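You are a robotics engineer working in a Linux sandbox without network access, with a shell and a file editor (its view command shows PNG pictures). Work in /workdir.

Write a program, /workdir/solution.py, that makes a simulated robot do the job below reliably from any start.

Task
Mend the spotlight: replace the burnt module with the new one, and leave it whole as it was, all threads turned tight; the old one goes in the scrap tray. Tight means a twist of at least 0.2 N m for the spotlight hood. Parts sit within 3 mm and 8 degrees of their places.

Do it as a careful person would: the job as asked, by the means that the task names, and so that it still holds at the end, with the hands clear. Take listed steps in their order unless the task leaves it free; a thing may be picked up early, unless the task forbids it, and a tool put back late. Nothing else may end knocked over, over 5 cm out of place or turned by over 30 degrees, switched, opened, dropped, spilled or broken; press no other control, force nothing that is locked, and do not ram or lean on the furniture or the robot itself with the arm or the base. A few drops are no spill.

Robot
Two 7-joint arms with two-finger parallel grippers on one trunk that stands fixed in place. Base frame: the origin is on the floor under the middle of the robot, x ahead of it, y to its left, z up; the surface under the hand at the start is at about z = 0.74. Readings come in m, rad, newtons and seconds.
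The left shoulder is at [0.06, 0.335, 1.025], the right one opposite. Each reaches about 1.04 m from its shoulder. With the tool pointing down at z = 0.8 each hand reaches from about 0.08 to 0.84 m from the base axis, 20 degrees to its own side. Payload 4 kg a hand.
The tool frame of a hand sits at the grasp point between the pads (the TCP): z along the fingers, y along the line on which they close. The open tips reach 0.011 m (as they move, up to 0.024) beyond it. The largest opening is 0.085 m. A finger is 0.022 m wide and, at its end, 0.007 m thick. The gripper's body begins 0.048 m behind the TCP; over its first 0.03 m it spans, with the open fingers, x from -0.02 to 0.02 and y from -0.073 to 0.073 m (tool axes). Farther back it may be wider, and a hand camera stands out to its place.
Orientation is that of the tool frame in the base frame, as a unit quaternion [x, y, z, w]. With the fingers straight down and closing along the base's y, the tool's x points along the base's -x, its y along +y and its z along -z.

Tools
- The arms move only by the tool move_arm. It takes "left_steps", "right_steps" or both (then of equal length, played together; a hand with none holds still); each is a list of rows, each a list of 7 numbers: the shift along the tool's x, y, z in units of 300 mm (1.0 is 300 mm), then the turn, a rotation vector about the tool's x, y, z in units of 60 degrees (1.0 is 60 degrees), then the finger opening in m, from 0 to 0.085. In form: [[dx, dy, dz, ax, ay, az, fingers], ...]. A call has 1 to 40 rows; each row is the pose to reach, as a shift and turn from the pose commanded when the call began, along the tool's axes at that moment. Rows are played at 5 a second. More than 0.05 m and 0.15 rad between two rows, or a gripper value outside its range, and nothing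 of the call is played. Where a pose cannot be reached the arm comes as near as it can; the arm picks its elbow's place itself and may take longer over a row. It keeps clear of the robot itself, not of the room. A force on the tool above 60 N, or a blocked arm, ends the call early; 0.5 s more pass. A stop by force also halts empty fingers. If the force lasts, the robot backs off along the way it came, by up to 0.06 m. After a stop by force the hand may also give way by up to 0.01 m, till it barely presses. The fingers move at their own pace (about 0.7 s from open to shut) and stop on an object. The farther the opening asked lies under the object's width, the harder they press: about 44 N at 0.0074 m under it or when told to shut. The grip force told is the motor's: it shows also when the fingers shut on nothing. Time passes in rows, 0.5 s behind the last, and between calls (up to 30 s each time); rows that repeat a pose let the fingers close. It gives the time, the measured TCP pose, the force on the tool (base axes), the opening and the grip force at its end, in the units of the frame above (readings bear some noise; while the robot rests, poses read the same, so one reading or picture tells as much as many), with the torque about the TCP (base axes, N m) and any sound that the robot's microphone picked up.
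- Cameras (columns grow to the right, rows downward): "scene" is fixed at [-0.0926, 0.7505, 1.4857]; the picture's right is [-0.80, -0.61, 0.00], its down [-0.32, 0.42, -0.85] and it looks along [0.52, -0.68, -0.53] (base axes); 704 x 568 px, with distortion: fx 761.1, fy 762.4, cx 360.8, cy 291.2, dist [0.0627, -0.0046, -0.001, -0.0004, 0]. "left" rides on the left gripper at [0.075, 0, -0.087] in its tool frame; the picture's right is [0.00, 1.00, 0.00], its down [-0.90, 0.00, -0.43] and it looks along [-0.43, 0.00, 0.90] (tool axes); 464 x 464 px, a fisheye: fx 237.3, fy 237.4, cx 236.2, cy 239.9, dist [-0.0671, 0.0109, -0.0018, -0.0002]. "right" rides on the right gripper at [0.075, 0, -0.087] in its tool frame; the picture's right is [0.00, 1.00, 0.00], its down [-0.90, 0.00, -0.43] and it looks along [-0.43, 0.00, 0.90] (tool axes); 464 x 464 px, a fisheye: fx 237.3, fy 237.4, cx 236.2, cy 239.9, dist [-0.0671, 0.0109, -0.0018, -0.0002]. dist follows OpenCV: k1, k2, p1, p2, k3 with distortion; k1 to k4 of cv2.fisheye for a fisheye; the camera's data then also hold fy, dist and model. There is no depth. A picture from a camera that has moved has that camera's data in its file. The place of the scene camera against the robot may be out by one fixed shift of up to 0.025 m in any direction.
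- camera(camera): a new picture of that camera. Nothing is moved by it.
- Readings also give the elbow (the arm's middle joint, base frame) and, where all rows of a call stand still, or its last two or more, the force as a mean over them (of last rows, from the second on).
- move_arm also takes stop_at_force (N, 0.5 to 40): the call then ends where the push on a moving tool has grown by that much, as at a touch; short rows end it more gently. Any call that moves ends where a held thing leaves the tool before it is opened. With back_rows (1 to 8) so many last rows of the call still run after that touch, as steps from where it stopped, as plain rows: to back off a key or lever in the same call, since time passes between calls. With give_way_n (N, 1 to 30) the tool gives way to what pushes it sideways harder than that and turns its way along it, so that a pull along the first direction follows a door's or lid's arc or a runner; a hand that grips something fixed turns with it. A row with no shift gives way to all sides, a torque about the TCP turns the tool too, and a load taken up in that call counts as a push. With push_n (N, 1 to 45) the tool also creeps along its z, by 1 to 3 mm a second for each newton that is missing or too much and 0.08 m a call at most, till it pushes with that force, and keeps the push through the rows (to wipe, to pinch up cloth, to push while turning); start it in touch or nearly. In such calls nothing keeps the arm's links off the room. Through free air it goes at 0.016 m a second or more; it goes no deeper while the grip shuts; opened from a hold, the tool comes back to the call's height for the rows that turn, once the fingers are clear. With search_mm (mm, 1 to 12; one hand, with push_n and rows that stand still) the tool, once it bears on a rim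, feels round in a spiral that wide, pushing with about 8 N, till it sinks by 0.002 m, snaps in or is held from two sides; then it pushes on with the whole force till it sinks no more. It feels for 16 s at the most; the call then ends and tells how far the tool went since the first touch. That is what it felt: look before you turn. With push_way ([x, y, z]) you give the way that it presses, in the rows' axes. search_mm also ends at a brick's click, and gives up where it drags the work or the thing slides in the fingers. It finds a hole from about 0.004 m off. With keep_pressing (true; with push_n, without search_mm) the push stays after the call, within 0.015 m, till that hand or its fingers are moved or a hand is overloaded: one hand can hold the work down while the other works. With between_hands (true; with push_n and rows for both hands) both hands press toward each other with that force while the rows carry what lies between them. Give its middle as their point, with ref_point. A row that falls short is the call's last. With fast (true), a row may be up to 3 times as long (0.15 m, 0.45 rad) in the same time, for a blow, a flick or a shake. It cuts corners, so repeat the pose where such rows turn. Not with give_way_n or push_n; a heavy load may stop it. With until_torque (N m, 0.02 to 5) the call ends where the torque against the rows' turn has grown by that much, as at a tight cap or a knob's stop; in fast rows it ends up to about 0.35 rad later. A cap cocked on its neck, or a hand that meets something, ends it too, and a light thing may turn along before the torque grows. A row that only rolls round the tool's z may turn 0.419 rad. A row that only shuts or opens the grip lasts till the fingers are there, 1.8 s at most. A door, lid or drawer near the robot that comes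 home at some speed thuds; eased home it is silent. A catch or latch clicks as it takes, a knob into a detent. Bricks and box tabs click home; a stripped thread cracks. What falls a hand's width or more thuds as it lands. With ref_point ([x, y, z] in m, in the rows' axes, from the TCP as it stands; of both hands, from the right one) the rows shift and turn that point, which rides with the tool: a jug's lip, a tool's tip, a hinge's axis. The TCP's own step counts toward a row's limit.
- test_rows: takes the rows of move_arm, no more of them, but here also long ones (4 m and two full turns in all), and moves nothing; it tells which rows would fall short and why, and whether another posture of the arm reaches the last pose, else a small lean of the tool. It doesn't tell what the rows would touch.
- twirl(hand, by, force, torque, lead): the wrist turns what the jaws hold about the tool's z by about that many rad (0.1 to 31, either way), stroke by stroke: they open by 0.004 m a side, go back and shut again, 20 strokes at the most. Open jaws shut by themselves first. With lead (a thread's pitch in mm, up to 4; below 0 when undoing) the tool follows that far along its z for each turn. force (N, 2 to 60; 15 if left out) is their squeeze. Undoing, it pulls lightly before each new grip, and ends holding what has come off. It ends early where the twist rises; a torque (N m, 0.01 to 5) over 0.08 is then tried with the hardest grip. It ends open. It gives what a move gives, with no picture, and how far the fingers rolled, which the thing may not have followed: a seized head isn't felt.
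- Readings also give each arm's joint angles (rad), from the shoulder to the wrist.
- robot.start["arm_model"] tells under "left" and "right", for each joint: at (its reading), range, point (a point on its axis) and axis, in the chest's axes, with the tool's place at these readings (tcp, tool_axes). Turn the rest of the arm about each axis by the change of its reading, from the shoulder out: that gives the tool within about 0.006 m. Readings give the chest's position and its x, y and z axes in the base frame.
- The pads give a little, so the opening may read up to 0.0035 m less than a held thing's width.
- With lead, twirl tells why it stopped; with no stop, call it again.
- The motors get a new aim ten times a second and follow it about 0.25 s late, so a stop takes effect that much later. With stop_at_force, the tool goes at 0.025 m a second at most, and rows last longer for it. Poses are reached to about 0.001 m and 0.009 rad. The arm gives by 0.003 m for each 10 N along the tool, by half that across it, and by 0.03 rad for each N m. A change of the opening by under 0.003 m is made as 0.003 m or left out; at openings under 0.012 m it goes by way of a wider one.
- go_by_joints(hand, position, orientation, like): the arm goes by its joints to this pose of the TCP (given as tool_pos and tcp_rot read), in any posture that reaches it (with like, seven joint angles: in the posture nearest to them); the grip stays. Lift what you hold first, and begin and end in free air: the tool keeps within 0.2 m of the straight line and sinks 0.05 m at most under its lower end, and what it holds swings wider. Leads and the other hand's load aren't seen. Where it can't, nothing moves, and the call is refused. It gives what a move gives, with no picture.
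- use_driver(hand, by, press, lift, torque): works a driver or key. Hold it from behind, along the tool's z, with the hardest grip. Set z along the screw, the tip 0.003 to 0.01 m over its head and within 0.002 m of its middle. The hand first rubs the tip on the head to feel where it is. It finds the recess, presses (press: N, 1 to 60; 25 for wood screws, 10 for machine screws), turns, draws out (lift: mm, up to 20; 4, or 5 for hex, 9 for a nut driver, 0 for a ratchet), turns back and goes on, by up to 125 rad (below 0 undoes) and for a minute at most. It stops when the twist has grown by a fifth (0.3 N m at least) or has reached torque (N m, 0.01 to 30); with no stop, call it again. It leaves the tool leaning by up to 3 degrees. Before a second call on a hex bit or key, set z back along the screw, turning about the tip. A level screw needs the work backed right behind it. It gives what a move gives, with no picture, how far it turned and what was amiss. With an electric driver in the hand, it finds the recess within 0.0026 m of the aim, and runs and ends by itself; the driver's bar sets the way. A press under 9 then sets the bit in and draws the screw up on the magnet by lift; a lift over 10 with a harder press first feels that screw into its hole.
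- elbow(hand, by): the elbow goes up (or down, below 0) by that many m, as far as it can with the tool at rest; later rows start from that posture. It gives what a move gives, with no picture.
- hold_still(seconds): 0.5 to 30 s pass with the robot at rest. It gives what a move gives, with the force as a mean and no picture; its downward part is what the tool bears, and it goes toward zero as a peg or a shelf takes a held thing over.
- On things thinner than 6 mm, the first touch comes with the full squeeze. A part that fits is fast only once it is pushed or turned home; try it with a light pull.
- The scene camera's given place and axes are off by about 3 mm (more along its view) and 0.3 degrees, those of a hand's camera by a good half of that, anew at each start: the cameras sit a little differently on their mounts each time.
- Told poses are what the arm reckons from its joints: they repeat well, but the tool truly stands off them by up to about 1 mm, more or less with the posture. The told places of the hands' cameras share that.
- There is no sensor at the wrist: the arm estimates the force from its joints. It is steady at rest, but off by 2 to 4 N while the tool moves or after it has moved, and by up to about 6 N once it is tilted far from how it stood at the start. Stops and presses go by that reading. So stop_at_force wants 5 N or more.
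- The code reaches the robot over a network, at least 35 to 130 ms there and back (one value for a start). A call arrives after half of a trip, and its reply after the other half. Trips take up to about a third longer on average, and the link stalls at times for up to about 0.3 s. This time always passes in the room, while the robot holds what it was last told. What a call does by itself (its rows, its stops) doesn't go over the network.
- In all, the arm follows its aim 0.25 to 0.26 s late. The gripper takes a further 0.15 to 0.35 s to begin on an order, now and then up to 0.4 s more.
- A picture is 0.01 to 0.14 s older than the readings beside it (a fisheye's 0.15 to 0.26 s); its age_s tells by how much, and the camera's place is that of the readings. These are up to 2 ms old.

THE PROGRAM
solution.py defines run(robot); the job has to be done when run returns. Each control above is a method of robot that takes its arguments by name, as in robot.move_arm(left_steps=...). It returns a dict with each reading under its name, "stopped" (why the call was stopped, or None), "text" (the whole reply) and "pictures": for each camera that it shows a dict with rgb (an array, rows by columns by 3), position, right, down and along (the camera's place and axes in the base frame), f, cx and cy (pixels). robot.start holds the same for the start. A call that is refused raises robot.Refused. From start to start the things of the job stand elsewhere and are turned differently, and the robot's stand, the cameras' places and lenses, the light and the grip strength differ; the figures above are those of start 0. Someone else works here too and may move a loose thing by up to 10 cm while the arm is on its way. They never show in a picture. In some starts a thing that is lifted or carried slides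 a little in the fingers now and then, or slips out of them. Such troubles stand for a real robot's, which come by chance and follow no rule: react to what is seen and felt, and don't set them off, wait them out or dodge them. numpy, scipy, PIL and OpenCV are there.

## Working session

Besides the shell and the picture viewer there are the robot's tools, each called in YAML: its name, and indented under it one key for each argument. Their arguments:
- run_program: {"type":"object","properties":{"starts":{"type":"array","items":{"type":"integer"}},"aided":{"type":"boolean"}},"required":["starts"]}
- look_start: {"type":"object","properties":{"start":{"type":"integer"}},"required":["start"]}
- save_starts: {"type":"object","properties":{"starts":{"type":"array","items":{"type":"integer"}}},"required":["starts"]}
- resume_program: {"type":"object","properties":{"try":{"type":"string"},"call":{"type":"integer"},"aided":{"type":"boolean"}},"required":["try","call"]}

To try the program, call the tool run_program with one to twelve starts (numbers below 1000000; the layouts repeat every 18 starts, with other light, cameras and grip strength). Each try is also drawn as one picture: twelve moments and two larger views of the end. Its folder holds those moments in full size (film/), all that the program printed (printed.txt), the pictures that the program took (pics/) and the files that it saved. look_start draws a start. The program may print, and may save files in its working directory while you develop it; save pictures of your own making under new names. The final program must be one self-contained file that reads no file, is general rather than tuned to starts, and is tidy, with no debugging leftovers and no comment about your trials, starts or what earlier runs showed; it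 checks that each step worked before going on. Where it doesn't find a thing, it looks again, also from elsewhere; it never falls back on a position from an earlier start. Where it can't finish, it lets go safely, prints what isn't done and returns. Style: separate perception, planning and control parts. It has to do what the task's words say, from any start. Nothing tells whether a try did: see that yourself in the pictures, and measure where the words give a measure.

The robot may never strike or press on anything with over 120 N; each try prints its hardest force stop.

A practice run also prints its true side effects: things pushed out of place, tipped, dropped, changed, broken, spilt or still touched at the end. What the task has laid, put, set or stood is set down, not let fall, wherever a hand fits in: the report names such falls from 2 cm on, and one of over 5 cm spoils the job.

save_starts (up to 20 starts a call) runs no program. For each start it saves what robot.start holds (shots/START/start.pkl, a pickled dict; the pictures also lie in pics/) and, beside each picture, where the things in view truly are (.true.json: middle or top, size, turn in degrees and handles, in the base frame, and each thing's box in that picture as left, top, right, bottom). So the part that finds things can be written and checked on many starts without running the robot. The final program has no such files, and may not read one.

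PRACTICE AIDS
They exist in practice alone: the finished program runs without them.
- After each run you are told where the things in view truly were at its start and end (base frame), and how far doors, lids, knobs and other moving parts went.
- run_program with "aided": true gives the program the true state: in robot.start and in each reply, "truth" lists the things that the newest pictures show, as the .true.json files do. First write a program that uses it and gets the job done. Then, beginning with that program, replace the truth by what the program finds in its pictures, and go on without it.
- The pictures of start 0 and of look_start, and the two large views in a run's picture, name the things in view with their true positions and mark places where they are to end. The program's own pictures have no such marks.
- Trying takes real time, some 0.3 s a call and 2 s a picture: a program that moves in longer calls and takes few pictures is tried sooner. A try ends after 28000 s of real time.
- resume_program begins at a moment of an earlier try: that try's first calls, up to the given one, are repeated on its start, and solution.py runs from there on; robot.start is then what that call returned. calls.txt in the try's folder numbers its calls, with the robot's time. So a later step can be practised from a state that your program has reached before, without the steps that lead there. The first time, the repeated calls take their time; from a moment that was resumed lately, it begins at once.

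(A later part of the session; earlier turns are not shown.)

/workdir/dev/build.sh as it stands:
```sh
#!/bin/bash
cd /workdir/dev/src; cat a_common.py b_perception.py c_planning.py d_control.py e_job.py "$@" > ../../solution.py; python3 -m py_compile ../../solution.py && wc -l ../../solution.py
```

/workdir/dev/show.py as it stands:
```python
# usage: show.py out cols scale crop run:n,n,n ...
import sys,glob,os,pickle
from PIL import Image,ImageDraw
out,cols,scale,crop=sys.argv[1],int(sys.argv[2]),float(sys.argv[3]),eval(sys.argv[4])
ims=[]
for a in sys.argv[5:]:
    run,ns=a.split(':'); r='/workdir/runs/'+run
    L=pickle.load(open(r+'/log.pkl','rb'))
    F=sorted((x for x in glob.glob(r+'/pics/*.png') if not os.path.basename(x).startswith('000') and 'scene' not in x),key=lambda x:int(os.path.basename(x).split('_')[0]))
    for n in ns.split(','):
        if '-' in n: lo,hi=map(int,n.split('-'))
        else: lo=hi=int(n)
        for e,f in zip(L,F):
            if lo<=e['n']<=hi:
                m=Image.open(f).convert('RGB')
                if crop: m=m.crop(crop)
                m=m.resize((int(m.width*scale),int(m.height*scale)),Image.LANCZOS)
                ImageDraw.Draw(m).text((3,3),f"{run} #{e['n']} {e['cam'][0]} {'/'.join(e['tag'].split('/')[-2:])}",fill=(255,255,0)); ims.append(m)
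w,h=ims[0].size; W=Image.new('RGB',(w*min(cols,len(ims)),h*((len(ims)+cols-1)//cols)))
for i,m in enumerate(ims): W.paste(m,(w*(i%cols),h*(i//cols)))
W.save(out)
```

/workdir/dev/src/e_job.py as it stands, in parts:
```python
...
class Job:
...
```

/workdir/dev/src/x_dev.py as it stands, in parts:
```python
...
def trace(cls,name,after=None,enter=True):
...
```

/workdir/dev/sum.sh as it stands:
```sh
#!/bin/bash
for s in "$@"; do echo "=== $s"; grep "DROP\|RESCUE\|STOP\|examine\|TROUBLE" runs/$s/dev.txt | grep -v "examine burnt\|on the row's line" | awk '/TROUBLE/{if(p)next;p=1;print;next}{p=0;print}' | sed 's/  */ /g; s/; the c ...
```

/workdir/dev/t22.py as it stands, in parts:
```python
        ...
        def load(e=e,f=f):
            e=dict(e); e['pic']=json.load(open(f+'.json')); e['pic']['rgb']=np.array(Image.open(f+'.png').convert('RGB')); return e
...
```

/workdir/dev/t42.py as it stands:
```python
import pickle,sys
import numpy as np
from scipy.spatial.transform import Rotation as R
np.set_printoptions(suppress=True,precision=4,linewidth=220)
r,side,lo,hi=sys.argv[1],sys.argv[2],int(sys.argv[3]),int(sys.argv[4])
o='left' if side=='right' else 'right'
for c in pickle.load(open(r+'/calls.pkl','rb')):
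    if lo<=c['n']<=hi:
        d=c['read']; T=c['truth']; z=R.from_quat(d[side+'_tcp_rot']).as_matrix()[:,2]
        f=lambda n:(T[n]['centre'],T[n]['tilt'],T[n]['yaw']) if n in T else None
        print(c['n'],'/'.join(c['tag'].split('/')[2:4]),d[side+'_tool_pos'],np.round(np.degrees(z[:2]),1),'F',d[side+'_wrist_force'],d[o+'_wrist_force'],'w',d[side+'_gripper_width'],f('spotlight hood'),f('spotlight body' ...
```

```bash
cd /workdir && dev/sum.sh 040_start122 040_start121 040_start110 040_start112 040_start116 | grep -v "None \[" | cut -c1-140
```

```text
=== 040_start122
409 #193 DROP hood d 0.011 foot [ 0.5134 -0.034 0.8691] still
412 #195 TROUBLE in put_in test drop
501 #237 ex hood [0.6625 0.1285 0.7725] tilt 88 true [0.662, 0.129, 0.772] 90
501 #237 RESCUE left [0.662 0.128 0.799] y-6 l0 roll 13 ENDS last 0 room 0.007
541 #256 ex hood [0.4389 0.2293 0.7695] tilt 93 true [0.439, 0.229, 0.768] 90
541 #256 RESCUE left [0.439 0.229 0.782] y172 l0 roll 188 wall last -65 room 0.041
590 #273 ex hood [0.4407 0.2334 0.769 ] tilt 0 true [0.441, 0.234, 0.767] 0
662 #303 DROP hood d 0.051 foot [ 0.4671 -0.0213 0.8698] moving
664 #305 TROUBLE in put_in test drop
803 #373 TROUBLE in find_loose_parts not found: hood
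934 #441 TROUBLE in find_loose_parts not found: hood
#502 TROUBLE in find_loose_parts not found: hood
#570 TROUBLE in find_loose_parts not found: hood
=== 040_start121
453 #207 DROP hood d 0.013 foot [0.4896 0.0044 0.8697] still
456 #209 TROUBLE in put_in test drop
542 #251 ex hood [0.664 0.0235 0.7695] tilt 91 true [0.665, 0.024, 0.769] 90
542 #251 RESCUE left [0.664 0.024 0.796] y11 l0 roll 38 ENDS last 0 room 0.026
583 #270 ex hood [0.3483 0.2267 0.77 ] tilt 87 true [0.349, 0.227, 0.769] 90
583 #270 RESCUE left [0.348 0.227 0.782] y-12 l0 roll 8 wall last -65 room 0.081
634 #288 ex hood [0.3241 0.2064 0.7695] tilt 0 true [0.324, 0.207, 0.767] 0
705 #318 DROP hood d 0.039 foot [ 0.4382 -0.0012 0.8701] moving
707 #320 TROUBLE in put_in test drop
847 #388 TROUBLE in find_loose_parts not found: hood
964 #449 TROUBLE in find_loose_parts not found: hood
#510 TROUBLE in find_loose_parts not found: hood
#571 TROUBLE in find_loose_parts not found: hood
=== 040_start110
371 #183 DROP hood d 0.029 foot [ 0.6584 -0.0657 0.8708] still
373 #185 TROUBLE in put_in test drop
459 #227 ex hood [ 0.6995 -0.2805 0.769 ] tilt 0 true [0.699, -0.281, 0.767] 0
520 #255 DROP hood d 0.045 foot [ 0.6335 -0.0802 0.8707] still
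523 #257 TROUBLE in put_in test drop
594 #292 ex hood [ 0.639 -0.0945 0.7705] tilt 92 true [0.639, -0.095, 0.769] 90
606 #298 RESCUE right [ 0.638 -0.103 0.782] y-99 l-35 roll 121 wall last -35 room 0.029
649 #315 ex hood [ 0.4374 -0.1961 0.77 ] tilt 91 true [0.437, -0.197, 0.769] 90
649 #315 RESCUE left [ 0.437 -0.196 0.782] y98 l0 roll 153 wall last -65 room 0.106
718 #337 ex hood [0.4368 0.2126 0.7695] tilt 0 true [0.437, 0.213, 0.767] 0
835 #381 DROP hood d 0.103 foot [ 0.5487 -0.0555 0.8304] moving
837 #383 TROUBLE in put_in test drop
919 #424 ex hood [ 0.573 -0.0505 0.77 ] tilt 0 true [0.573, -0.051, 0.767] 0
#469 DROP hood d 0.043 foot [ 0.6595 -0.0778 0.8694] still
#471 TROUBLE in put_in test drop
#561 TROUBLE in find_loose_parts not found: hood
#645 TROUBLE in find_loose_parts not found: hood
#729 TROUBLE in find_loose_parts not found: hood
#813 TROUBLE in find_loose_parts not found: hood
=== 040_start112
376 #186 DROP hood d 0.077 foot [ 0.695 -0.195 0.87 ] moving
378 #188 TROUBLE in put_in test drop
450 #224 ex hood [ 0.6415 -0.197 0.771 ] tilt 90 true [0.641, -0.197, 0.769] 90
462 #230 RESCUE right [ 0.642 -0.201 0.783] y-90 l-20 roll 103 wall last -20 room 0.023
502 #247 ex hood [ 0.4426 -0.2004 0.771 ] tilt 89 true [0.442, -0.2, 0.769] 90
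502 #247 RESCUE right [ 0.443 -0.2 0.783] y-81 l0 roll 100 wall last -65 room 0.076
549 #265 ex hood [ 0.4434 -0.2053 0.77 ] tilt 0 true [0.444, -0.205, 0.767] 0
617 #294 DROP hood d 0.019 foot [ 0.6677 -0.1358 0.8698] still
619 #296 TROUBLE in put_in test drop
692 #331 ex hood [ 0.5345 -0.5265 0.7715] tilt 90 true [0.535, -0.526, 0.769] 90
706 #337 RESCUE right [ 0.534 -0.526 0.784] y-193 l0 roll 171 wall last -65 room 0.326
757 #355 ex hood [ 0.4354 -0.2088 0.77 ] tilt 0 true [0.435, -0.209, 0.767] 0
821 #384 DROP hood d 0.042 foot [ 0.654 -0.1531 0.8702] moving
824 #386 TROUBLE in put_in test drop
909 #427 ex hood [ 0.4075 -0.554 0.7715] tilt 90 true [0.408, -0.554, 0.769] 90
909 #427 RESCUE right [ 0.407 -0.554 0.784] y-27 l0 roll -5 wall last -65 room 0.200
927 #432 STOP row 9 (right hand): the held thing left the tool
928 #433 TROUBLE in carry the hood slipped in the fingers
#516 TROUBLE in find_loose_parts not found: hood
#600 TROUBLE in find_loose_parts not found: hood
#679 TROUBLE in find_loose_parts not found: hood
=== 040_start116
395 #188 DROP hood d 0.028 foot [0.5764 0.0419 0.8714] moving
397 #190 TROUBLE in put_in test drop
474 #227 ex hood [0.658 0.2835 0.7755] tilt 92 true [0.659, 0.284, 0.773] 90
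487 #233 RESCUE left [0.658 0.284 0.802] y1 l0 roll 6 ENDS last 0 room 0.008
528 #252 ex hood [0.4383 0.1931 0.7715] tilt 89 true [0.44, 0.193, 0.769] 90
528 #252 RESCUE left [0.438 0.193 0.784] y-12 l0 roll 9 wall last -65 room 0.109
580 #270 ex hood [0.4387 0.196 0.7705] tilt 0 true [0.44, 0.196, 0.767] 0
650 #300 DROP hood d 0.064 foot [0.585 0.0769 0.8701] moving
652 #302 TROUBLE in put_in test drop
728 #338 ex hood [0.5765 0.072 0.7705] tilt 93 true [0.577, 0.072, 0.768] 90
740 #344 RESCUE left [0.579 0.08 0.783] y74 l-35 roll 100 wall last -35 room 0.028
783 #361 ex hood [0.438 0.1915 0.7715] tilt 92 true [0.439, 0.191, 0.768] 90
783 #361 RESCUE right [0.438 0.192 0.784] y-100 l0 roll 154 wall last -65 room 0.119
853 #383 ex hood [ 0.439 -0.2077 0.7695] tilt 0 true [0.44, -0.208, 0.767] 0
975 #428 DROP hood d 0.037 foot [0.5372 0.049 0.8697] moving
977 #430 TROUBLE in put_in test drop
#466 ex hood [0.5125 0.07 0.7715] tilt 89 true [0.513, 0.069, 0.768] 90
#514 RESCUE right [0.512 0.07 0.784] y-65 l0 roll 106 wall last -65 room 0.028
#536 ex hood [ 0.4422 -0.2006 0.7705] tilt 0 true [0.443, -0.201, 0.767] 0
#539 TROUBLE in find_loose_parts not found: reflector, lens
#568 ex lens [ 0.4235 -0.311 0.748 ] tilt 180 true [0.424, -0.31, 0.746] 180
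#583 ex reflector [ 0.508 -0.048 0.754] tilt 180 true [0.508, -0.048, 0.751] 180
#589 ex hood [ 0.442 -0.2005 0.77 ] tilt 0 true [0.443, -0.201, 0.767] 0
#589 RESCUE right [ 0.431 -0.314 0.766] y-200 l25 roll 203 wall last -65 room 0.026
#609 ex lens [ 0.5668 -0.1976 0.765 ] tilt 90 true [0.567, -0.197, 0.763] 93
#609 RESCUE right [ 0.567 -0.198 0.777] y-86 l0 roll 101 wall last -65 room 0.029
#627 ex lens [ 0.5573 -0.2078 0.749 ] tilt 0 true [0.558, -0.206, 0.746] 0
#627 RESCUE right [ 0.502 -0.048 0.766] y0 l25 roll 33 wall last -65 room 0.018
#647 ex reflector [ 0.317 -0.218 0.7645] tilt 89 true [0.317, -0.219, 0.764] 90
#647 RESCUE right [ 0.316 -0.212 0.776] y-79 l25 roll 104 wall last -65 room 0.034
#669 ex reflector [ 0.3166 -0.2201 0.753 ] tilt 0 true [0.317, -0.221, 0.751] 0
#712 TROUBLE in pick_up the reflector lies where the left hand cannot take it
#745 ex lens [0.4695 0.0825 0.751 ] tilt 0 true [0.47, 0.082, 0.746] 0
#757 ex hood [0.3195 0.02 0.7705] tilt 0 true [0.32, 0.02, 0.767] 0
#763 ex reflector [ 0.3165 -0.22 0.753 ] tilt 0 true [0.317, -0.221, 0.751] 0
#826 TROUBLE in take_out the fingers did not close on the reflector
#864 ex lens [0.4695 0.0825 0.751 ] tilt 0 true [0.47, 0.082, 0.746] 0
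#876 ex hood [0.319 0.02 0.77 ] tilt 0 true [0.32, 0.02, 0.767] 0
#920 TROUBLE in find_loose_parts not found: reflector
```

```bash
cd /workdir && awk '{n=$2; sub("#","",n)} n+0>=763 && n+0<=840' runs/040_start116/dev.txt | cut -c1-230; dev/sum.sh 040_start115 | grep -v "None \[" | cut -c1-140 | head -40
```

```text
1832 #763     -> examine reflector [ 0.3165 -0.22    0.753 ] tilt 0 true [0.317, -0.221, 0.751] 0
1832 #763    stand_up ('lens', array([0.4695, 0.0825, 0.751 ]), array([0., 0., 1.]))
1832 #763    stand_up ('burnt module', array([0.4105, 0.0025, 0.7485]), array([0., 0., 1.]))
1832 #763    stand_up ('hood', array([0.3195, 0.02  , 0.7705]), array([0., 0., 1.]))
1832 #763    stand_up ('reflector', array([ 0.3165, -0.22  ,  0.753 ]), array([0., 0., 1.]))
1841 #765  make_ready
1841 #765    shift reflector 
1841 #765      pick_up right reflector
1846 #767         -> sight reflector moved 3.0 [ 0.3162 -0.223   0.74  ] err [-0.8 -2.   0. ]
1854 #770         -> sight reflector moved 0.3 [ 0.3165 -0.223   0.74  ] err [-0.5 -2.   0. ]
1857 #773      carry right [0.365 0.11  0.764] y-74 l0 0.74
1896 #776      set_down right
1903 #778         -> look_at_part reflector foot [0.364  0.1099 0.7396] err [-0.  -2.1 -0.4] in hand [ 0.4 -1.3 24.6] tilt 0
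1924 #788     -> inspect new module True dz 1.6 err [-0.  -0.2  1.6] off axis [ 0.1 -0.4] axis [0.5599 0.0192] hd -69.8 -70.0
1924 #788    hold_lamp
1947 #799   -> inspect new module True dz 1.4 err [-0.5  0.6  1.4] off axis [ 0.2 -0.3] axis [0.5593 0.0209] hd -69.5 -70.0
1947 #799  put_in reflector
1947 #799    pick_up left reflector
1952 #801       -> sight reflector moved 2.9 [0.365  0.1126 0.74  ] err [1.  0.6 0. ]
1958 #804       -> sight reflector moved 1.1 [0.3642 0.1134 0.74  ] err [0.2 1.4 0. ]
1961 #806    carry left [0.559 0.021 0.842] y18 l0 0.74
1968 #808    seat [0.5594 0.0208 0.828 ] 0.819
1968 #809       -> look_at_part reflector foot [0.5589 0.0218 0.8404] err [-0.1  0.8 -0.6] in hand [ 0.4  0.1 23.8] tilt 0
1975 #815       -> look_at_part reflector foot [0.5595 0.021  0.8189] err [-0.5  1.  -0.1] in hand [ 0.4  0.1 23.6] tilt 0
1987 #823   -> inspect reflector False dz 2.2 err [ 1.1 46.7 63.2] off axis [-0.1 -0.2] axis [0.5592 0.0209] hd -69.5 -70.0
1987 #823  take_out reflector
1996 #826    TROUBLE in take_out the fingers did not close on the reflector
1996 #826  let_go
2008 #831    release_lamp
=== 040_start115
370 #184 DROP hood d 0.007 foot [0.5193 0.0192 0.8703] still
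372 #186 TROUBLE in put_in test drop
447 #223 ex hood [0.5565 0.065 0.7695] tilt 93 true [0.558, 0.066, 0.768] 90
517 #259 RESCUE right [0.556 0.065 0.782] y-127 l0 roll 166 wall last -65 room 0.025
579 #281 ex hood [ 0.4393 -0.2077 0.7685] tilt 0 true [0.44, -0.208, 0.767] 0
594 #284 TROUBLE in find_loose_parts not found: reflector, lens
645 #313 ex lens [ 0.4405 -0.268 0.7515] tilt 180 true [0.442, -0.267, 0.758] 145
678 #328 ex hood [ 0.4395 -0.208 0.768 ] tilt 0 true [0.44, -0.208, 0.767] 0
697 #336 ex reflector [ 0.4135 -0.2955 0.756 ] tilt 91 true [0.414, -0.295, 0.751] 0
697 #336 RESCUE right [ 0.44 -0.268 0.764] y-120 l0 roll 130 wall last -65 room 0.009
744 #353 ex lens [ 0.5599 -0.2124 0.7435] tilt 180 true [0.56, -0.212, 0.746] 180
744 #353 RESCUE right [ 0.552 -0.206 0.766] y-40 l25 roll 55 wall last -65 room 0.021
794 #371 ex lens [ 0.5483 -0.2002 0.7605] tilt 88 true [0.548, -0.2, 0.763] 93
794 #371 RESCUE right [ 0.548 -0.2 0.772] y-87 l0 roll 102 wall last -65 room 0.013
839 #389 ex lens [ 0.5613 -0.213 0.7455] tilt 0 true [0.562, -0.213, 0.746] 0
839 #389 RESCUE right [ 0.413 -0.296 0.768] y-141 l0 roll 147 wall last -65 room 0.030
894 #408 ex reflector [ 0.341 -0.2248 0.751 ] tilt 0 true [0.342, -0.225, 0.751] 0
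#449 TROUBLE in sight the reflector is not where it was
#480 ex lens [ 0.63 -0.0125 0.7485] tilt 0 true [0.631, -0.012, 0.746] 0
#492 ex hood [0.4395 0.0955 0.769 ] tilt 0 true [0.44, 0.096, 0.767] 0
#498 ex reflector [ 0.341 -0.225 0.7515] tilt 0 true [0.342, -0.225, 0.751] 0
#596 DROP hood d 0.046 foot [0.5361 0.0539 0.8699] moving
#598 TROUBLE in put_in test drop
#635 ex hood [0.6885 0.2035 0.769 ] tilt 0 true [0.689, 0.204, 0.767] 0
#668 STOP row 5 (left hand): the held thing left the tool
#669 TROUBLE in put_in the hood slipped in the fingers
#706 ex hood [0.685 0.2205 0.7695] tilt 0 true [0.686, 0.221, 0.767] 0
#741 DROP hood d 0.030 foot [0.5411 0.0234 0.8697] moving
#743 TROUBLE in put_in test drop
#779 ex hood [0.7955 0.2415 0.77 ] tilt 180 true [0.797, 0.242, 0.767] 180
#791 RESCUE left [0.791 0.239 0.782] y30 l25 roll 38 wall last -65 room 0.035
#809 ex hood [0.3621 0.1738 0.7695] tilt 89 true [0.362, 0.174, 0.768] 90
#809 RESCUE left [0.362 0.174 0.782] y74 l0 roll 103 wall last -65 room 0.098
#827 ex hood [0.3813 0.1891 0.769 ] tilt 0 true [0.382, 0.19, 0.767] 0
#857 DROP hood d 0.083 foot [0.5395 0.0927 0.8505] moving
#859 TROUBLE in put_in test drop
#895 ex hood [0.6375 0.133 0.7705] tilt 88 true [0.638, 0.134, 0.769] 90
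#901 RESCUE left [0.637 0.133 0.782] y110 l0 roll 129 wall last -65 room 0.044
#905 STOP row 6 (left hand): the held thing left the tool
```

```bash
cd /workdir && python3 dev/show.py dev/a.png 4 1.5 "(120,120,360,360)" 040_start116:804-836 && python3 dev/t42.py runs/040_start116 left 809 826 | cut -c1-200
```

```text
809 seat/look_at_part [0.5593, 0.0219, 0.8642] [-0.1 -0.2] F [-2.0, 0.2, 1.0] [0.2, -4.3, -1.5] w 0.0469 ([0.32, 0.02, 0.767], 0, 135.0) ([0.571, -0.011, 0.777], 0, -160.0) 
810 seat/settle [0.5602, 0.0218, 0.8507] [-0.6  0. ] F [-1.1, 0.2, 0.8] [-0.1, -4.1, -1.1] w 0.0469 ([0.32, 0.02, 0.767], 0, 135.0) ([0.571, -0.011, 0.778], 0, -160.0) 
811 seat/settle [0.5595, 0.0208, 0.8506] [-0.6  0. ] F [-0.9, 0.3, 0.5] [-0.2, -4.0, -1.0] w 0.0469 ([0.32, 0.02, 0.767], 0, 135.0) ([0.571, -0.011, 0.777], 0, -160.0) 
812 seat/settle [0.5605, 0.0201, 0.8502] [-0.6  0. ] F [-1.2, -0.1, -0.1] [0.5, -3.9, -0.3] w 0.0469 ([0.32, 0.02, 0.767], 0, 135.0) ([0.571, -0.011, 0.778], 0, -160.0) 
813 seat/settle [0.56, 0.0217, 0.8504] [-0.6 -0.1] F [-1.6, -0.6, -0.7] [0.0, -3.3, -0.9] w 0.0469 ([0.32, 0.02, 0.767], 0, 135.0) ([0.571, -0.011, 0.778], 0, -160.0) 
814 seat/lower [0.56, 0.021, 0.8425] [-0.2  0.1] F [-1.6, 0.1, 1.5] [-0.1, -3.3, -0.3] w 0.0469 ([0.32, 0.02, 0.767], 0, 135.0) ([0.571, -0.011, 0.777], 0, -160.0) 
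815 seat/lower [0.56, 0.021, 0.8425] [-0.2  0.1] F [-1.6, 0.1, 1.5] [-0.1, -3.3, -0.3] w 0.0469 ([0.32, 0.02, 0.767], 0, 135.0) ([0.571, -0.011, 0.777], 0, -160.0) 
816 release/open_fingers [0.5601, 0.021, 0.8425] [-0.2  0.1] F [-1.6, 0.0, 1.5] [-0.2, -3.2, -1.7] w 0.068 ([0.32, 0.02, 0.767], 0, 135.0) ([0.571, -0.011, 0.778], 0, -160.0) 
817 release/go [0.5609, 0.0211, 0.905] [-0.2  0.1] F [-0.6, -0.1, -0.3] [0.3, -3.6, -1.6] w 0.068 ([0.32, 0.02, 0.767], 0, 135.0) ([0.571, -0.011, 0.778], 0, -160.0) 
818 circle/travel [0.5608, 0.0211, 0.9048] [-0.2  0.1] F [-0.6, -0.2, -0.2] [-0.3, -4.3, -1.5] w 0.0848 ([0.32, 0.02, 0.767], 0, 135.0) ([0.571, -0.011, 0.778], 0, -160.0) 
819 circle [0.5608, 0.0211, 0.9048] [-0.2  0.1] F [-0.6, -0.2, -0.2] [-0.3, -4.3, -1.5] w 0.0848 ([0.32, 0.02, 0.767], 0, 135.0) ([0.571, -0.011, 0.778], 0, -160.0) 
820 circle/travel [0.5598, 0.0208, 0.905] [-0.3 -0.1] F [-0.8, 0.2, 0.0] [-0.3, -3.7, -0.8] w 0.0848 ([0.32, 0.02, 0.767], 0, 135.0) ([0.571, -0.011, 0.778], 0, -160.0) 
821 circle [0.5598, 0.0208, 0.905] [-0.3 -0.1] F [-0.8, 0.2, 0.0] [-0.3, -3.7, -0.8] w 0.0848 ([0.32, 0.02, 0.767], 0, 135.0) ([0.571, -0.011, 0.778], 0, -160.0) 
822 circle/travel [0.5596, 0.0213, 0.9046] [-0.3 -0.1] F [-0.6, 0.6, -1.0] [0.3, -3.3, -0.4] w 0.0848 ([0.32, 0.02, 0.767], 0, 135.0) ([0.571, -0.011, 0.778], 0, -160.0) 
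823 circle [0.5596, 0.0213, 0.9046] [-0.3 -0.1] F [-0.6, 0.6, -1.0] [0.3, -3.3, -0.4] w 0.0848 ([0.32, 0.02, 0.767], 0, 135.0) ([0.571, -0.011, 0.778], 0, -160.0) 
824 straddle/travel [0.5599, 0.021, 0.8895] [-0.3 -0.1] F [-1.3, -0.5, 1.5] [-0.3, -3.6, -0.9] w 0.068 ([0.32, 0.02, 0.767], 0, 135.0) ([0.571, -0.011, 0.778], 0, -160.0) 
825 straddle/feel [0.5598, 0.0214, 0.8443] [-0.3 -0.1] F [-1.3, 0.1, 0.8] [-0.3, -3.8, -1.4] w 0.068 ([0.32, 0.02, 0.767], 0, 135.0) ([0.571, -0.011, 0.778], 0, -160.0) 
826 grip/set_fingers [0.5598, 0.0213, 0.8444] [-0.3 -0.1] F [-1.3, 0.1, 0.8] [-0.6, -4.0, -1.4] w 0.038 ([0.32, 0.02, 0.767], 0, 135.0) ([0.571, -0.011, 0.778], 0, -160.0) 
```

View /workdir/dev/a.png

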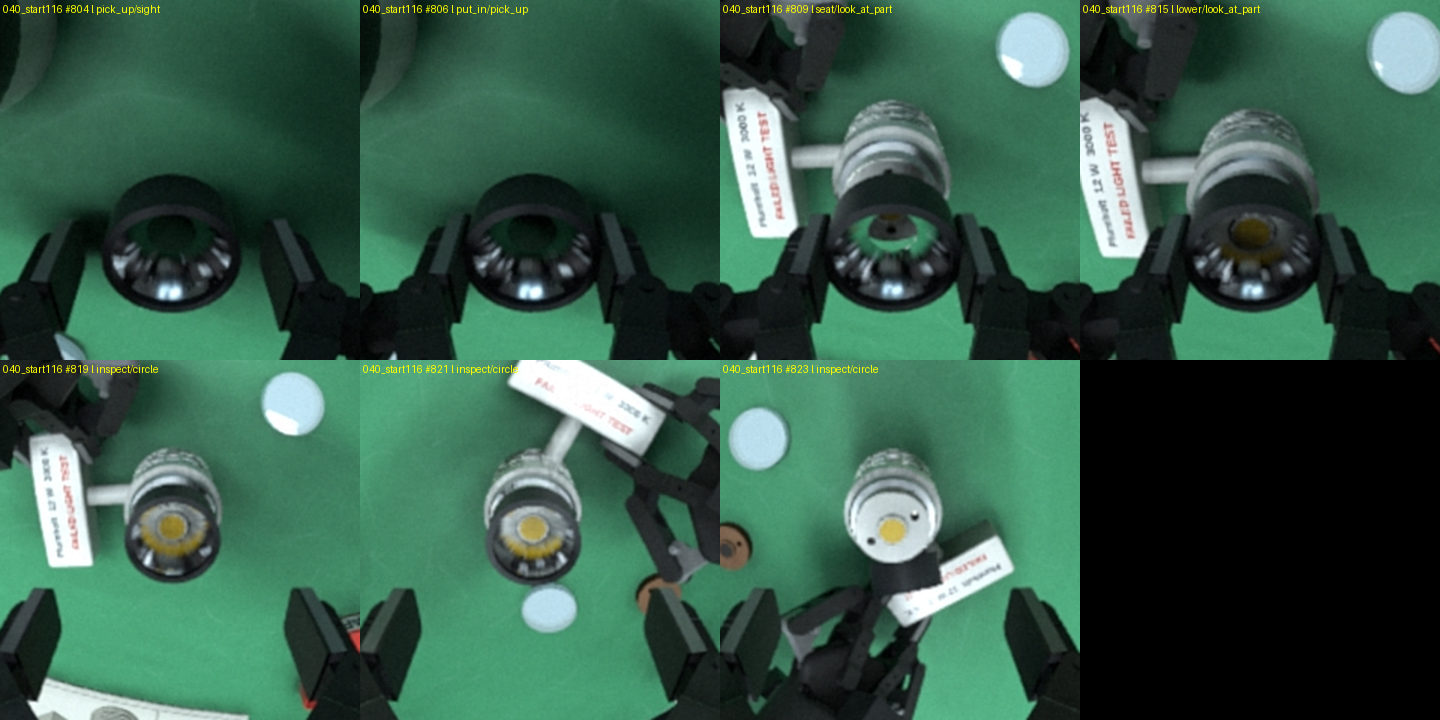

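```bash
cd /workdir && python3 - <<'EOF'
import pickle
C=pickle.load(open('runs/040_start116/calls.pkl','rb'))
for c in C:
    if 813<=c['n']<=828:
        T=c['truth']; f=lambda n:(T[n]['centre'],T[n]['tilt'],T[n]['yaw']) if n in T else None
        print(c['n'],'%.1f'%c['read']['time'],c['tag'][-28:],f('reflector'),f('module'),c['read']['right_wrist_force'])
EOF
grep -n "!!" runs/040_start116/dev.txt | tail -5 | cut -c1-200
```

```text
813 1972.8 put_in/seat/settle/move/play ([0.559, 0.021, 0.838], 0, 172.0) ([0.56, 0.02, 0.815], 0, 20.0) [0.0, -3.3, -0.9]
814 1974.6 in/seat/lower/feel/move/play ([0.56, 0.02, 0.83], 0, 172.0) ([0.56, 0.02, 0.815], 0, 20.0) [-0.1, -3.3, -0.3]
815 1974.6 t_in/seat/lower/look_at_part ([0.56, 0.02, 0.83], 0, 173.0) ([0.56, 0.02, 0.815], 0, 20.0) [-0.1, -3.3, -0.3]
816 1976.6 pen_fingers/set_fingers/play ([0.56, 0.02, 0.83], 0, 173.0) ([0.56, 0.02, 0.815], 0, 20.0) [-0.2, -3.2, -1.7]
817 1978.3 /put_in/release/go/move/play ([0.559, 0.02, 0.83], 0, 173.0) ([0.56, 0.02, 0.815], 0, 20.0) [0.3, -3.6, -1.6]
818 1980.0 t/circle/travel/go/move/play ([0.559, 0.02, 0.83], 0, 173.0) ([0.56, 0.02, 0.815], 0, 20.0) [-0.3, -4.3, -1.5]
819 1980.0 mend/inspect/circle ([0.56, 0.02, 0.83], 0, 173.0) ([0.56, 0.02, 0.815], 0, 20.0) [-0.3, -4.3, -1.5]
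820 1983.1 t/circle/travel/go/move/play ([0.56, 0.02, 0.83], 0, 173.0) ([0.56, 0.02, 0.815], 0, 20.0) [-0.3, -3.7, -0.8]
821 1983.1 mend/inspect/circle ([0.56, 0.02, 0.83], 0, 173.0) ([0.56, 0.02, 0.815], 0, 20.0) [-0.3, -3.7, -0.8]
822 1986.6 t/circle/travel/go/move/play ([0.558, -0.026, 0.791], 61, 165.0) ([0.559, 0.02, 0.815], 0, 20.0) [0.3, -3.3, -0.4]
823 1986.6 mend/inspect/circle ([0.558, -0.026, 0.791], 61, 165.0) ([0.559, 0.02, 0.815], 0, 20.0) [0.3, -3.3, -0.4]
824 1989.5 straddle/travel/go/move/play ([0.559, -0.026, 0.791], 61, 165.0) ([0.559, 0.02, 0.815], 0, 20.0) [-0.3, -3.6, -0.9]
825 1993.8 _out/straddle/feel/move/play ([0.559, -0.026, 0.791], 61, 165.0) ([0.559, 0.02, 0.815], 0, 20.0) [-0.3, -3.8, -1.4]
826 1995.5 ke_out/grip/set_fingers/play ([0.559, -0.026, 0.791], 61, 165.0) ([0.559, 0.02, 0.815], 0, 20.0) [-0.6, -4.0, -1.4]
827 1996.7 pen_fingers/set_fingers/play ([0.559, -0.026, 0.791], 61, 165.0) ([0.559, 0.02, 0.815], 0, 20.0) [-0.5, -3.7, -0.9]
828 1998.3 let_go/release/go/move/play ([0.559, -0.026, 0.791], 61, 165.0) ([0.559, 0.02, 0.815], 0, 20.0) [0.1, -4.0, -0.3]
```

```bash
cd /workdir && cat > dev/t47.py <<'EOF'
import pickle,glob,os
import numpy as np
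tot=0
for r in sorted(glob.glob('runs/0*')+glob.glob('dev/keep/01*')):
    if not os.path.exists(r+'/calls.pkl'): continue
    C=pickle.load(open(r+'/calls.pkl','rb'))
    for a,b in zip(C,C[1:]):
        if 'tag' not in b: continue
        for n in ('reflector','spotlight lens','module'):
            if n in a['truth'] and n in b['truth']:
                p,q=np.array(a['truth'][n]['centre']),np.array(b['truth'][n]['centre'])
                held=any(np.linalg.norm(np.array(a['read'][s+'_tool_pos'])-p)<0.05 for s in('left','right'))
                if p[2]>0.81 and n=='reflector' and not held: tot+=b['read']['time']-a['read']['time']
                if p[2]>0.81 and abs(p[2]-q[2])>0.004 and not held: print(r,b['n'],n,b['tag'][:50],p,q)
print(tot)
EOF
python3 dev/t47.py; grep -l "no longer" runs/*/printed.txt
```

```text
runs/036_start29 102 spotlight lens let_go/release_lamp/open_fingers/set_fingers/play [0.702 0.106 0.858] [0.699 0.109 0.844]
runs/038_start112 85 spotlight lens let_go/release_lamp/open_fingers/set_fingers/play [ 0.677 -0.127  0.853] [ 0.672 -0.126  0.844]
runs/039_start120 182 spotlight lens mend/put_in/carry/play [ 0.637 -0.121  0.844] [ 0.698 -0.047  0.798]
runs/039_start121 207 reflector mend/put_in/carry/play [ 0.478 -0.004  0.83 ] [0.52  0.026 0.764]
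runs/039_start121 207 spotlight lens mend/put_in/carry/play [ 0.478 -0.004  0.844] [0.552 0.046 0.764]
runs/039_start63 219 reflector find_loose_parts/examine/circle/travel/go/move/pla [ 0.648 -0.1    0.83 ] [ 0.6   -0.097  0.768]
runs/039_start63 219 spotlight lens find_loose_parts/examine/circle/travel/go/move/pla [ 0.648 -0.101  0.843] [ 0.58  -0.097  0.763]
runs/039_start63 259 reflector find_loose_parts/stand_up/tip/carry/carry/go/move/ [ 0.634 -0.098  0.831] [ 0.53  -0.077  0.751]
runs/039_start63 896 reflector mend/put_in/carry/play [ 0.648 -0.101  0.83 ] [ 0.589 -0.1    0.766]
runs/039_start63 896 spotlight lens mend/put_in/carry/play [ 0.648 -0.101  0.844] [ 0.571 -0.103  0.766]
runs/040_start115 185 reflector mend/put_in/carry/play [0.516 0.014 0.83 ] [0.549 0.057 0.766]
runs/040_start115 185 spotlight lens mend/put_in/carry/play [0.516 0.014 0.844] [0.559 0.07  0.766]
runs/040_start116 429 reflector mend/put_in/carry/play [0.56  0.018 0.83 ] [0.546 0.045 0.823]
runs/040_start116 429 spotlight lens mend/put_in/carry/play [0.559 0.018 0.844] [0.542 0.054 0.833]
runs/040_start116 430 reflector mend/put_in/carry/set_fingers/play [0.546 0.045 0.823] [0.525 0.045 0.766]
runs/040_start116 430 spotlight lens mend/put_in/carry/set_fingers/play [0.542 0.054 0.833] [0.516 0.065 0.766]
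runs/040_start116 822 reflector mend/inspect/circle/travel/go/move/play [0.56 0.02 0.83] [ 0.558 -0.026  0.791]
20745.799999999883
runs/023_start32/printed.txt
runs/028_start47/printed.txt
runs/030_start47/printed.txt
runs/031_start63/printed.txt
runs/031_start92/printed.txt
runs/036_start10/printed.txt
runs/038_start112/printed.txt
```

```bash
cd /workdir && python3 - <<'EOF'
import pickle
C=pickle.load(open('runs/039_start63/calls.pkl','rb'))
last=None
for c in C:
    if 175<=c['n']<=222:
        T=c['truth']; f=lambda n:(T[n]['centre'],T[n]['tilt']) if n in T else None
        x=(f('reflector'),f('spotlight hood'),f('spotlight body'))
        if x!=last and x[0]: print(c['n'],'%.1f'%c['read']['time'],c['tag'][:34],*x,c['read']['right_tool_pos'])
        last=x
EOF
```

```text
175 368.3 mend/put_in/pick_up/straddle/feel/ ([0.649, -0.101, 0.83], 0) ([0.605, -0.191, 0.767], 0) ([0.665, -0.072, 0.777], 0) [0.6052, -0.1902, 0.7808]
178 371.0 mend/put_in/pick_up ([0.649, -0.101, 0.83], 0) ([0.605, -0.191, 0.768], 0) ([0.665, -0.072, 0.778], 0) [0.6052, -0.19, 0.7809]
179 373.1 mend/put_in/carry/go/move/play ([0.649, -0.101, 0.83], 0) ([0.606, -0.191, 0.801], 0) ([0.665, -0.072, 0.777], 0) [0.6057, -0.1902, 0.8142]
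180 377.8 mend/put_in/carry/go/move/play ([0.649, -0.101, 0.83], 0) ([0.663, -0.122, 0.897], 1) ([0.665, -0.072, 0.778], 0) [0.663, -0.1219, 0.9098]
181 379.0 mend/put_in/carry/play ([0.648, -0.1, 0.83], 0) ([0.654, -0.11, 0.859], 27) ([0.665, -0.072, 0.778], 0) [0.6492, -0.1004, 0.9102]
182 380.0 mend/put_in/carry/set_fingers/play ([0.648, -0.1, 0.83], 0) ([0.654, -0.11, 0.859], 27) ([0.665, -0.072, 0.777], 0) [0.6493, -0.1003, 0.9099]
183 384.4 let_go/withdraw/travel/go/move/pla ([0.648, -0.1, 0.83], 0) ([0.653, -0.11, 0.859], 26) ([0.665, -0.072, 0.778], 0) [0.3536, -0.462, 0.982]
184 385.4 let_go/withdraw/travel/go/move/pla ([0.648, -0.1, 0.83], 0) ([0.653, -0.11, 0.859], 26) ([0.665, -0.072, 0.777], 0) [0.3512, -0.46, 0.9799]
185 388.8 let_go/withdraw/take_posture ([0.648, -0.1, 0.83], 0) ([0.653, -0.11, 0.858], 25) ([0.665, -0.072, 0.778], 0) [0.3499, -0.4599, 0.9796]
186 390.1 let_go/release_lamp/open_fingers/s ([0.648, -0.1, 0.83], 0) ([0.653, -0.11, 0.858], 25) ([0.665, -0.072, 0.777], 0) [0.3498, -0.4599, 0.9796]
195 407.8 inspect/circle ([0.648, -0.1, 0.83], 0) ([0.653, -0.11, 0.858], 25) ([0.665, -0.072, 0.777], 0) [0.6477, -0.101, 0.9049]
219 461.5 find_loose_parts/examine/circle/tr ([0.6, -0.097, 0.768], 73) ([0.583, -0.097, 0.768], 90) ([0.665, -0.072, 0.777], 0) [0.6684, -0.0643, 0.9049]
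```

```bash
cd /workdir && cat > dev/src/x_loose.py <<'EOF'

class Once: done=False
_release_lamp=Job.release_lamp
def release_lamp(s):
    _release_lamp(s)
    if s.tight and not Once.done:
        Once.done=True; s.tight=False
Job.release_lamp=release_lamp
trace(Job,'retighten')
EOF
dev/build.sh x_dev.py x_loose.py
```

```text
1927 ../../solution.py
```

run_program:
  starts: [100,101]
  aided: true

```text
start 100: the program ran to its end; ended at 1294 s after 692 calls; force stops 0; side effects: none; picture: runs/041_start100/film.png
truly, at the start (base frame, m): spotlight body middle [0.682, 0.032, 0.777], turned -93.0 degrees; module middle [0.737, -0.116, 0.747], turned -115.0 degrees; spotlight lens middle [0.649, 0.034, 0.844], turned -93.0 degrees; spotlight hood middle [0.649, 0.034, 0.827], turned -93.0 degrees; scrap tray top [0.757, 0.232, 0.744], turned -60.0 degrees; scrap tray middle [0.757, 0.232, 0.756], turned -60.0 degrees
truly, at the end (base frame, m): spotlight body middle [0.684, 0.026, 0.777], turned -94.0 degrees; spotlight lens middle [0.652, 0.028, 0.844], turned -94.0 degrees; spotlight hood middle [0.65, 0.029, 0.827], turned 27.0 degrees; burnt module middle [0.752, 0.228, 0.751], turned -139.0 degrees; scrap tray top [0.757, 0.232, 0.744], turned -60.0 degrees; yellow lamp middle [0.54, -0.77, 0.792], turned -90.0 degrees; long divider middle [0.407, -0.85, 0.773], turned -90.0 degrees
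Interrupted: the lens and reflector lies where the left hand cannot take it.
Interrupted: the hood's thread does not take.
The spotlight is mended, and the burnt module is in the scrap tray.

start 101: the program ran to its end; ended at 861 s after 409 calls; force stops 0; side effects: none; picture: runs/041_start101/film.png
truly, at the start (base frame, m): spotlight body middle [0.743, 0.112, 0.777], turned -69.0 degrees; module middle [0.682, -0.094, 0.747], turned -40.0 degrees; spotlight lens middle [0.711, 0.1, 0.844], turned -69.0 degrees; spotlight hood middle [0.711, 0.1, 0.827], turned -69.0 degrees; scrap tray top [0.669, 0.312, 0.744], turned -60.0 degrees; scrap tray middle [0.669, 0.312, 0.756], turned -60.0 degrees
truly, at the end (base frame, m): spotlight body middle [0.743, 0.106, 0.777], turned -73.0 degrees; spotlight lens middle [0.713, 0.096, 0.844], turned -115.0 degrees; spotlight hood middle [0.711, 0.097, 0.827], turned 60.0 degrees; burnt module middle [0.666, 0.306, 0.751], turned -66.0 degrees; scrap tray top [0.67, 0.312, 0.744], turned -60.0 degrees; yellow lamp middle [0.54, -0.77, 0.792], turned -90.0 degrees; scrap tray middle [0.67, 0.312, 0.756], turned -60.0 degrees
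The spotlight is mended, and the burnt module is in the scrap tray.
```

```bash
cd /workdir && grep -v "look_at_part\|  carry\|None \[" runs/041_start100/dev.txt | sed 's/  */ /g' | cut -c1-200 | head -150
```

```text
 0 #0 find_things
 5 #4 -> find_things left [ -2.75 -57.75] [-0.5 -1.8 0. ] [ 1. -4. 0.]
 5 #4 make_ready
 5 #4 shift new module 
 13 #6 pick_up right new module
 17 #8 -> sight new module moved 3.1 [ 0.7379 -0.1169 0.74 ] err [ 0.9 -0.9 0. ]
 28 #12 -> sight new module moved 0.6 [ 0.7375 -0.1164 0.74 ] err [ 0.5 -0.4 0. ]
 51 #18 set_down right
 75 #30 -> calibrate_camera True [-3.1734 0.9377 4.404 ]
 75 #30 -> inspect hood True dz 0.0 err [0.5 0.3 0. ] off axis [0. 0.] axis [0.6495 0.0343] hd -3.2 -3.0
 75 #30 turn_lamp -1.0079276430267252
 101 #42 -> inspect hood True dz 0.2 err [1.1 0.1 0.2] off axis [0. 0.] axis [0.6501 0.0351] hd -57.5 -58.0
 101 #42 hold_lamp
 123 #53 -> inspect hood True dz 0.0 err [ 0.4 -0.6 0. ] off axis [0. 0.] axis [0.6504 0.0344] hd -57.0 -57.0
 123 #53 take_out hood
 133 #56 unscrew 0.0
 236 #98 set_down left
 252 #108 -> inspect lens and reflector True dz -0.4 err [ 0.5 0.3 -0.4] off axis [0. 0.1] axis [0.6505 0.0342] hd -57.2 -57.0
 252 #108 take_out lens and reflector
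 266 #115 set_down left
 286 #125 -> inspect burnt module True dz 0.0 err [ 0.4 -0.1 0. ] off axis [ 0.1 -0.5] axis [0.6503 0.0344] hd -57.5 -58.0
 286 #125 take_out burnt module
 301 #132 set_down left
 321 #142 -> inspect lamp body True dz 0.0 err [1.9 0.2 0. ] off axis [0.1 0.1] axis [0.6495 0.0342] hd -57.2 -57.0
 321 #142 put_in new module
 321 #142 pick_up left new module
 325 #144 -> sight new module moved 1.1 [0.531 0.0652 0.74 ] err [1. 0.2 0. ]
 327 #146 -> sight new module moved 0.2 [0.5308 0.0652 0.74 ] err [0.8 0.2 0. ]
 334 #149 -> sight new module moved 0.7 [0.5301 0.065 0.74 ] err [ 0.1 -0. 0. ]
 346 #154 seat [0.6496 0.0343 0.821 ] 0.808
 364 #168 -> inspect new module True dz 0.4 err [ 0.8 -0.3 0.4] off axis [ 0.3 -0.3] axis [0.6495 0.034 ] hd -57.2 -57.0
 364 #168 put_in lens and reflector
 364 #168 pick_up left lens and reflector
 364 #168 TROUBLE in pick_up the lens and reflector lies where the left hand cannot take it
 364 #168 TROUBLE in put_in the lens and reflector lies where the left hand cannot take it
 364 #168 let_go
 373 #170 release_lamp
 391 #180 -> inspect new module True dz 1.0 err [0.6 0.6 1. ] off axis [ 0.3 -0.4] axis [0.6493 0.034 ] hd -57.5 -57.0
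 391 #180 find_loose_parts
 434 #203 -> examine burnt module [0.502 0.1545 0.747 ] tilt 0 true [0.501, 0.154, 0.747] 0
 447 #209 -> examine lens and reflector [ 0.471 -0.011 0.767] tilt 0 true [0.47, -0.011, 0.751] 0
 458 #215 -> examine hood [0.6065 0.1245 0.769 ] tilt 0 true [0.605, 0.125, 0.767] 0
 458 #215 stand_up ('burnt module', array([0.502 , 0.1545, 0.747 ]), array([0., 0., 1.]))
 458 #215 stand_up ('lens and reflector', array([ 0.471, -0.011, 0.767]), array([0., 0., 1.]))
 458 #215 stand_up ('hood', array([0.6065, 0.1245, 0.769 ]), array([0., 0., 1.]))
 470 #218 make_ready
 470 #218 shift lens and reflector 
 470 #218 pick_up left lens and reflector
 475 #220 -> sight lens and reflector moved 0.2 [ 0.4709 -0.0112 0.74 ] err [ 0.9 -0.2 0. ]
 483 #223 -> sight lens and reflector moved 0.9 [ 0.47 -0.0113 0.74 ] err [ 0. -0.3 0. ]
 490 #229 set_down left
 511 #239 -> inspect new module True dz 1.2 err [0.5 0.5 1.2] off axis [ 0.3 -0.4] axis [0.6492 0.0339] hd -57.5 -57.0
 511 #239 hold_lamp
 532 #250 -> inspect new module True dz 0.2 err [1.1 0.4 0.2] off axis [ 0.2 -0.5] axis [0.6489 0.0339] hd -57.2 -57.0
 532 #250 put_in lens and reflector
 532 #250 pick_up left lens and reflector
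 536 #252 -> sight lens and reflector moved 1.0 [ 0.4701 -0.0106 0.74 ] err [ 1.1 -0.6 0. ]
 543 #255 -> sight lens and reflector moved 0.8 [ 0.4694 -0.0102 0.74 ] err [ 0.4 -0.2 0. ]
 552 #259 seat [0.649 0.0337 0.828 ] 0.819
 570 #274 -> inspect lens and reflector True dz 0.2 err [1. 0.1 0.2] off axis [ 1.2 -0.3] axis [0.6488 0.0334] hd -57.2 -57.0
 570 #274 put_in hood
 570 #274 pick_up left hood
 572 #276 -> sight hood moved 0.4 [0.6061 0.1245 0.74 ] err [ 1.1 -0.5 0. ]
 578 #279 -> sight hood moved 0.3 [0.6061 0.1248 0.74 ] err [ 1.1 -0.2 0. ]
 586 #283 seat [0.6494 0.0332 0.856 ] 0.806
 594 #289 screw_on
 706 #322 STOP stopped in row 21 (left hand): the torque grew by the amount asked; the commanded pose is now the measured one
 711 #324 tighten
 746 #359 -> tighten False -0.03(130) -0.01(130) 0.01(130) -0.02(130) -0.02(130) 0.27(129) 0.30(128) 0.28(126) 0.32(124) 0.31(122) 0.44(121) 0.37(121) 0.35(121) 0.37(121) 0.29(121) 0.20(121) 0.19(121)
 760 #364 STOP stopped in row 12 (left hand): the torque grew by the amount asked; the commanded pose is now the measured one
 764 #366 tighten
 799 #401 -> tighten False 0.05(122) 0.11(122) 0.11(122) 0.09(122) 0.06(122) 0.33(122) 0.53(121) 0.67(121) 0.56(121) 0.52(121) 0.41(121) 0.38(121) 0.52(121) 0.37(121) 0.25(121) 0.29(121) 0.30(122) 0.2
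 811 #406 STOP stopped in row 3 (left hand): the torque grew by the amount asked; the commanded pose is now the measured one
 814 #408 tighten
 849 #443 -> tighten False 0.03(121) 0.07(121) 0.06(121) 0.13(121) 0.14(122) 0.14(121) 0.38(121) 0.60(122) 0.60(122) 0.58(122) 0.43(122) 0.40(121) 0.38(121) 0.25(121) 0.33(121) 0.27(121) 0.11(121) 0.1
 860 #447 TROUBLE in screw_on the hood's thread does not take
 860 #447 TROUBLE in put_in the hood's thread does not take
 860 #447 let_go
 873 #452 release_lamp
 892 #462 -> inspect hood True dz 0.2 err [0.5 0.1 0.2] off axis [0. 0.] axis [0.6495 0.0321] hd -59.0 -59.0
 892 #462 find_loose_parts
 936 #485 -> examine burnt module [0.502 0.1545 0.747 ] tilt 0 true [0.501, 0.154, 0.747] 0
 936 #485 stand_up ('burnt module', array([0.502 , 0.1545, 0.747 ]), array([0., 0., 1.]))
 946 #488 make_ready
 956 #494 -> inspect hood True dz 0.0 err [0.3 0.1 0. ] off axis [0. 0.] axis [0.6493 0.0321] hd -58.8 -59.0
 956 #494 hold_lamp
 979 #505 -> inspect hood True dz -0.2 err [ 1.4 0.3 -0.2] off axis [0. 0.] axis [0.6494 0.0313] hd -58.5 -59.0
 979 #505 retighten
 991 #509 screw_on
 992 #510 STOP stopped in row 3 (left hand): the torque grew by the amount asked; the commanded pose is now the measured one
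 995 #512 tighten
1030 #547 -> tighten True -0.05(122) 0.02(122) -0.08(122) -0.16(122) 0.02(121) 0.01(121) -0.04(121) -0.08(121) 0.04(121) 0.05(121) 0.11(121) 0.17(121) 0.19(122) 0.17(122) 0.40(121) 0.61(121) 0.65(121)
1042 #555 -> inspect hood True dz -0.2 err [ 0.8 0.1 -0.2] off axis [0. 0.] axis [0.6498 0.0311] hd -59.0 -59.0
1042 #555 release_lamp
1051 #559 turn_lamp -0.05672320068981571
1076 #571 -> inspect hood True dz 0.0 err [1. 0. 0.] off axis [0. 0.] axis [0.65 0.031] hd -12.8 -13.0
1076 #571 scrap
1076 #571 pick_up left burnt module
1080 #573 -> sight burnt module moved 0.7 [0.5026 0.1542 0.74 ] err [1.6 0.2 0. ]
1092 #577 -> sight burnt module moved 0.9 [0.5017 0.1545 0.74 ] err [0.7 0.5 0. ]
1102 #582 set_down left
1110 #587 -> sight burnt module moved 0.7 [0.7531 0.2279 0.744 ] err [ 1.1 -0.1 0. ]
1110 #587 let_go
1122 #591 make_ready
1132 #597 -> inspect hood True dz 0.2 err [0.9 0.1 0.2] off axis [0. 0.] axis [0.6499 0.0311] hd -13.0 -13.0
1132 #597 turn_lamp -1.0079276430267252
1156 #609 -> inspect hood True dz 0.0 err [1. 0.1 0. ] off axis [0. 0.] axis [0.65 0.0311] hd -53.2 -53.0
1156 #609 hold_lamp
1178 #620 -> inspect hood True dz 0.0 err [ 1.2 -0.1 0. ] off axis [0. 0.] axis [0.6492 0.0319] hd -52.8 -53.0
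1178 #620 retighten
1190 #624 screw_on
1191 #625 STOP stopped in row 3 (left hand): the torque grew by the amount asked; the commanded pose is now the measured one
1193 #627 tighten
1229 #662 -> tighten True -0.02(126) -0.08(126) 0.02(126) 0.04(126) -0.06(122) 0.01(122) 0.10(122) 0.11(122) 0.17(122) 0.17(122) 0.06(122) 0.06(122) 0.56(121) 0.61(122) 0.44(122) 0.37(121) 0.38(121) 0
1241 #670 -> inspect hood True dz -0.2 err [ 0.5 -0. -0.2] off axis [0. 0.] axis [0.6495 0.032 ] hd -53.8 -54.0
1241 #670 release_lamp
1249 #674 turn_lamp -0.05672320068981571
1261 #678 press_and_turn_on 0.34906585039886595
1272 #681 -> press_and_turn_on 0.47 0.00(122) 0.07(122) 0.03(122) 0.03(125) 0.47(121) 0.63(121) 0.47(121) [0.6538 0.0267 0.8264] [-1. -1.2 24.1]
1286 #690 -> inspect hood True dz -0.4 err [ 1.1 -0.3 -0.4] off axis [0. 0.] axis [0.6511 0.0287] hd -4.2 -4.0
1286 #690 let_go
1294 #692 end [('spotlight body', [0.684, 0.026, 0.777], -94.0, 0), ('module', [0.651, 0.029, 0.815], 86.0, 0), ('spotlight lens', [0.652, 0.028, 0.844], -94.0, 0), ('spotlight hood', [0.65, 0.029, 0.
```

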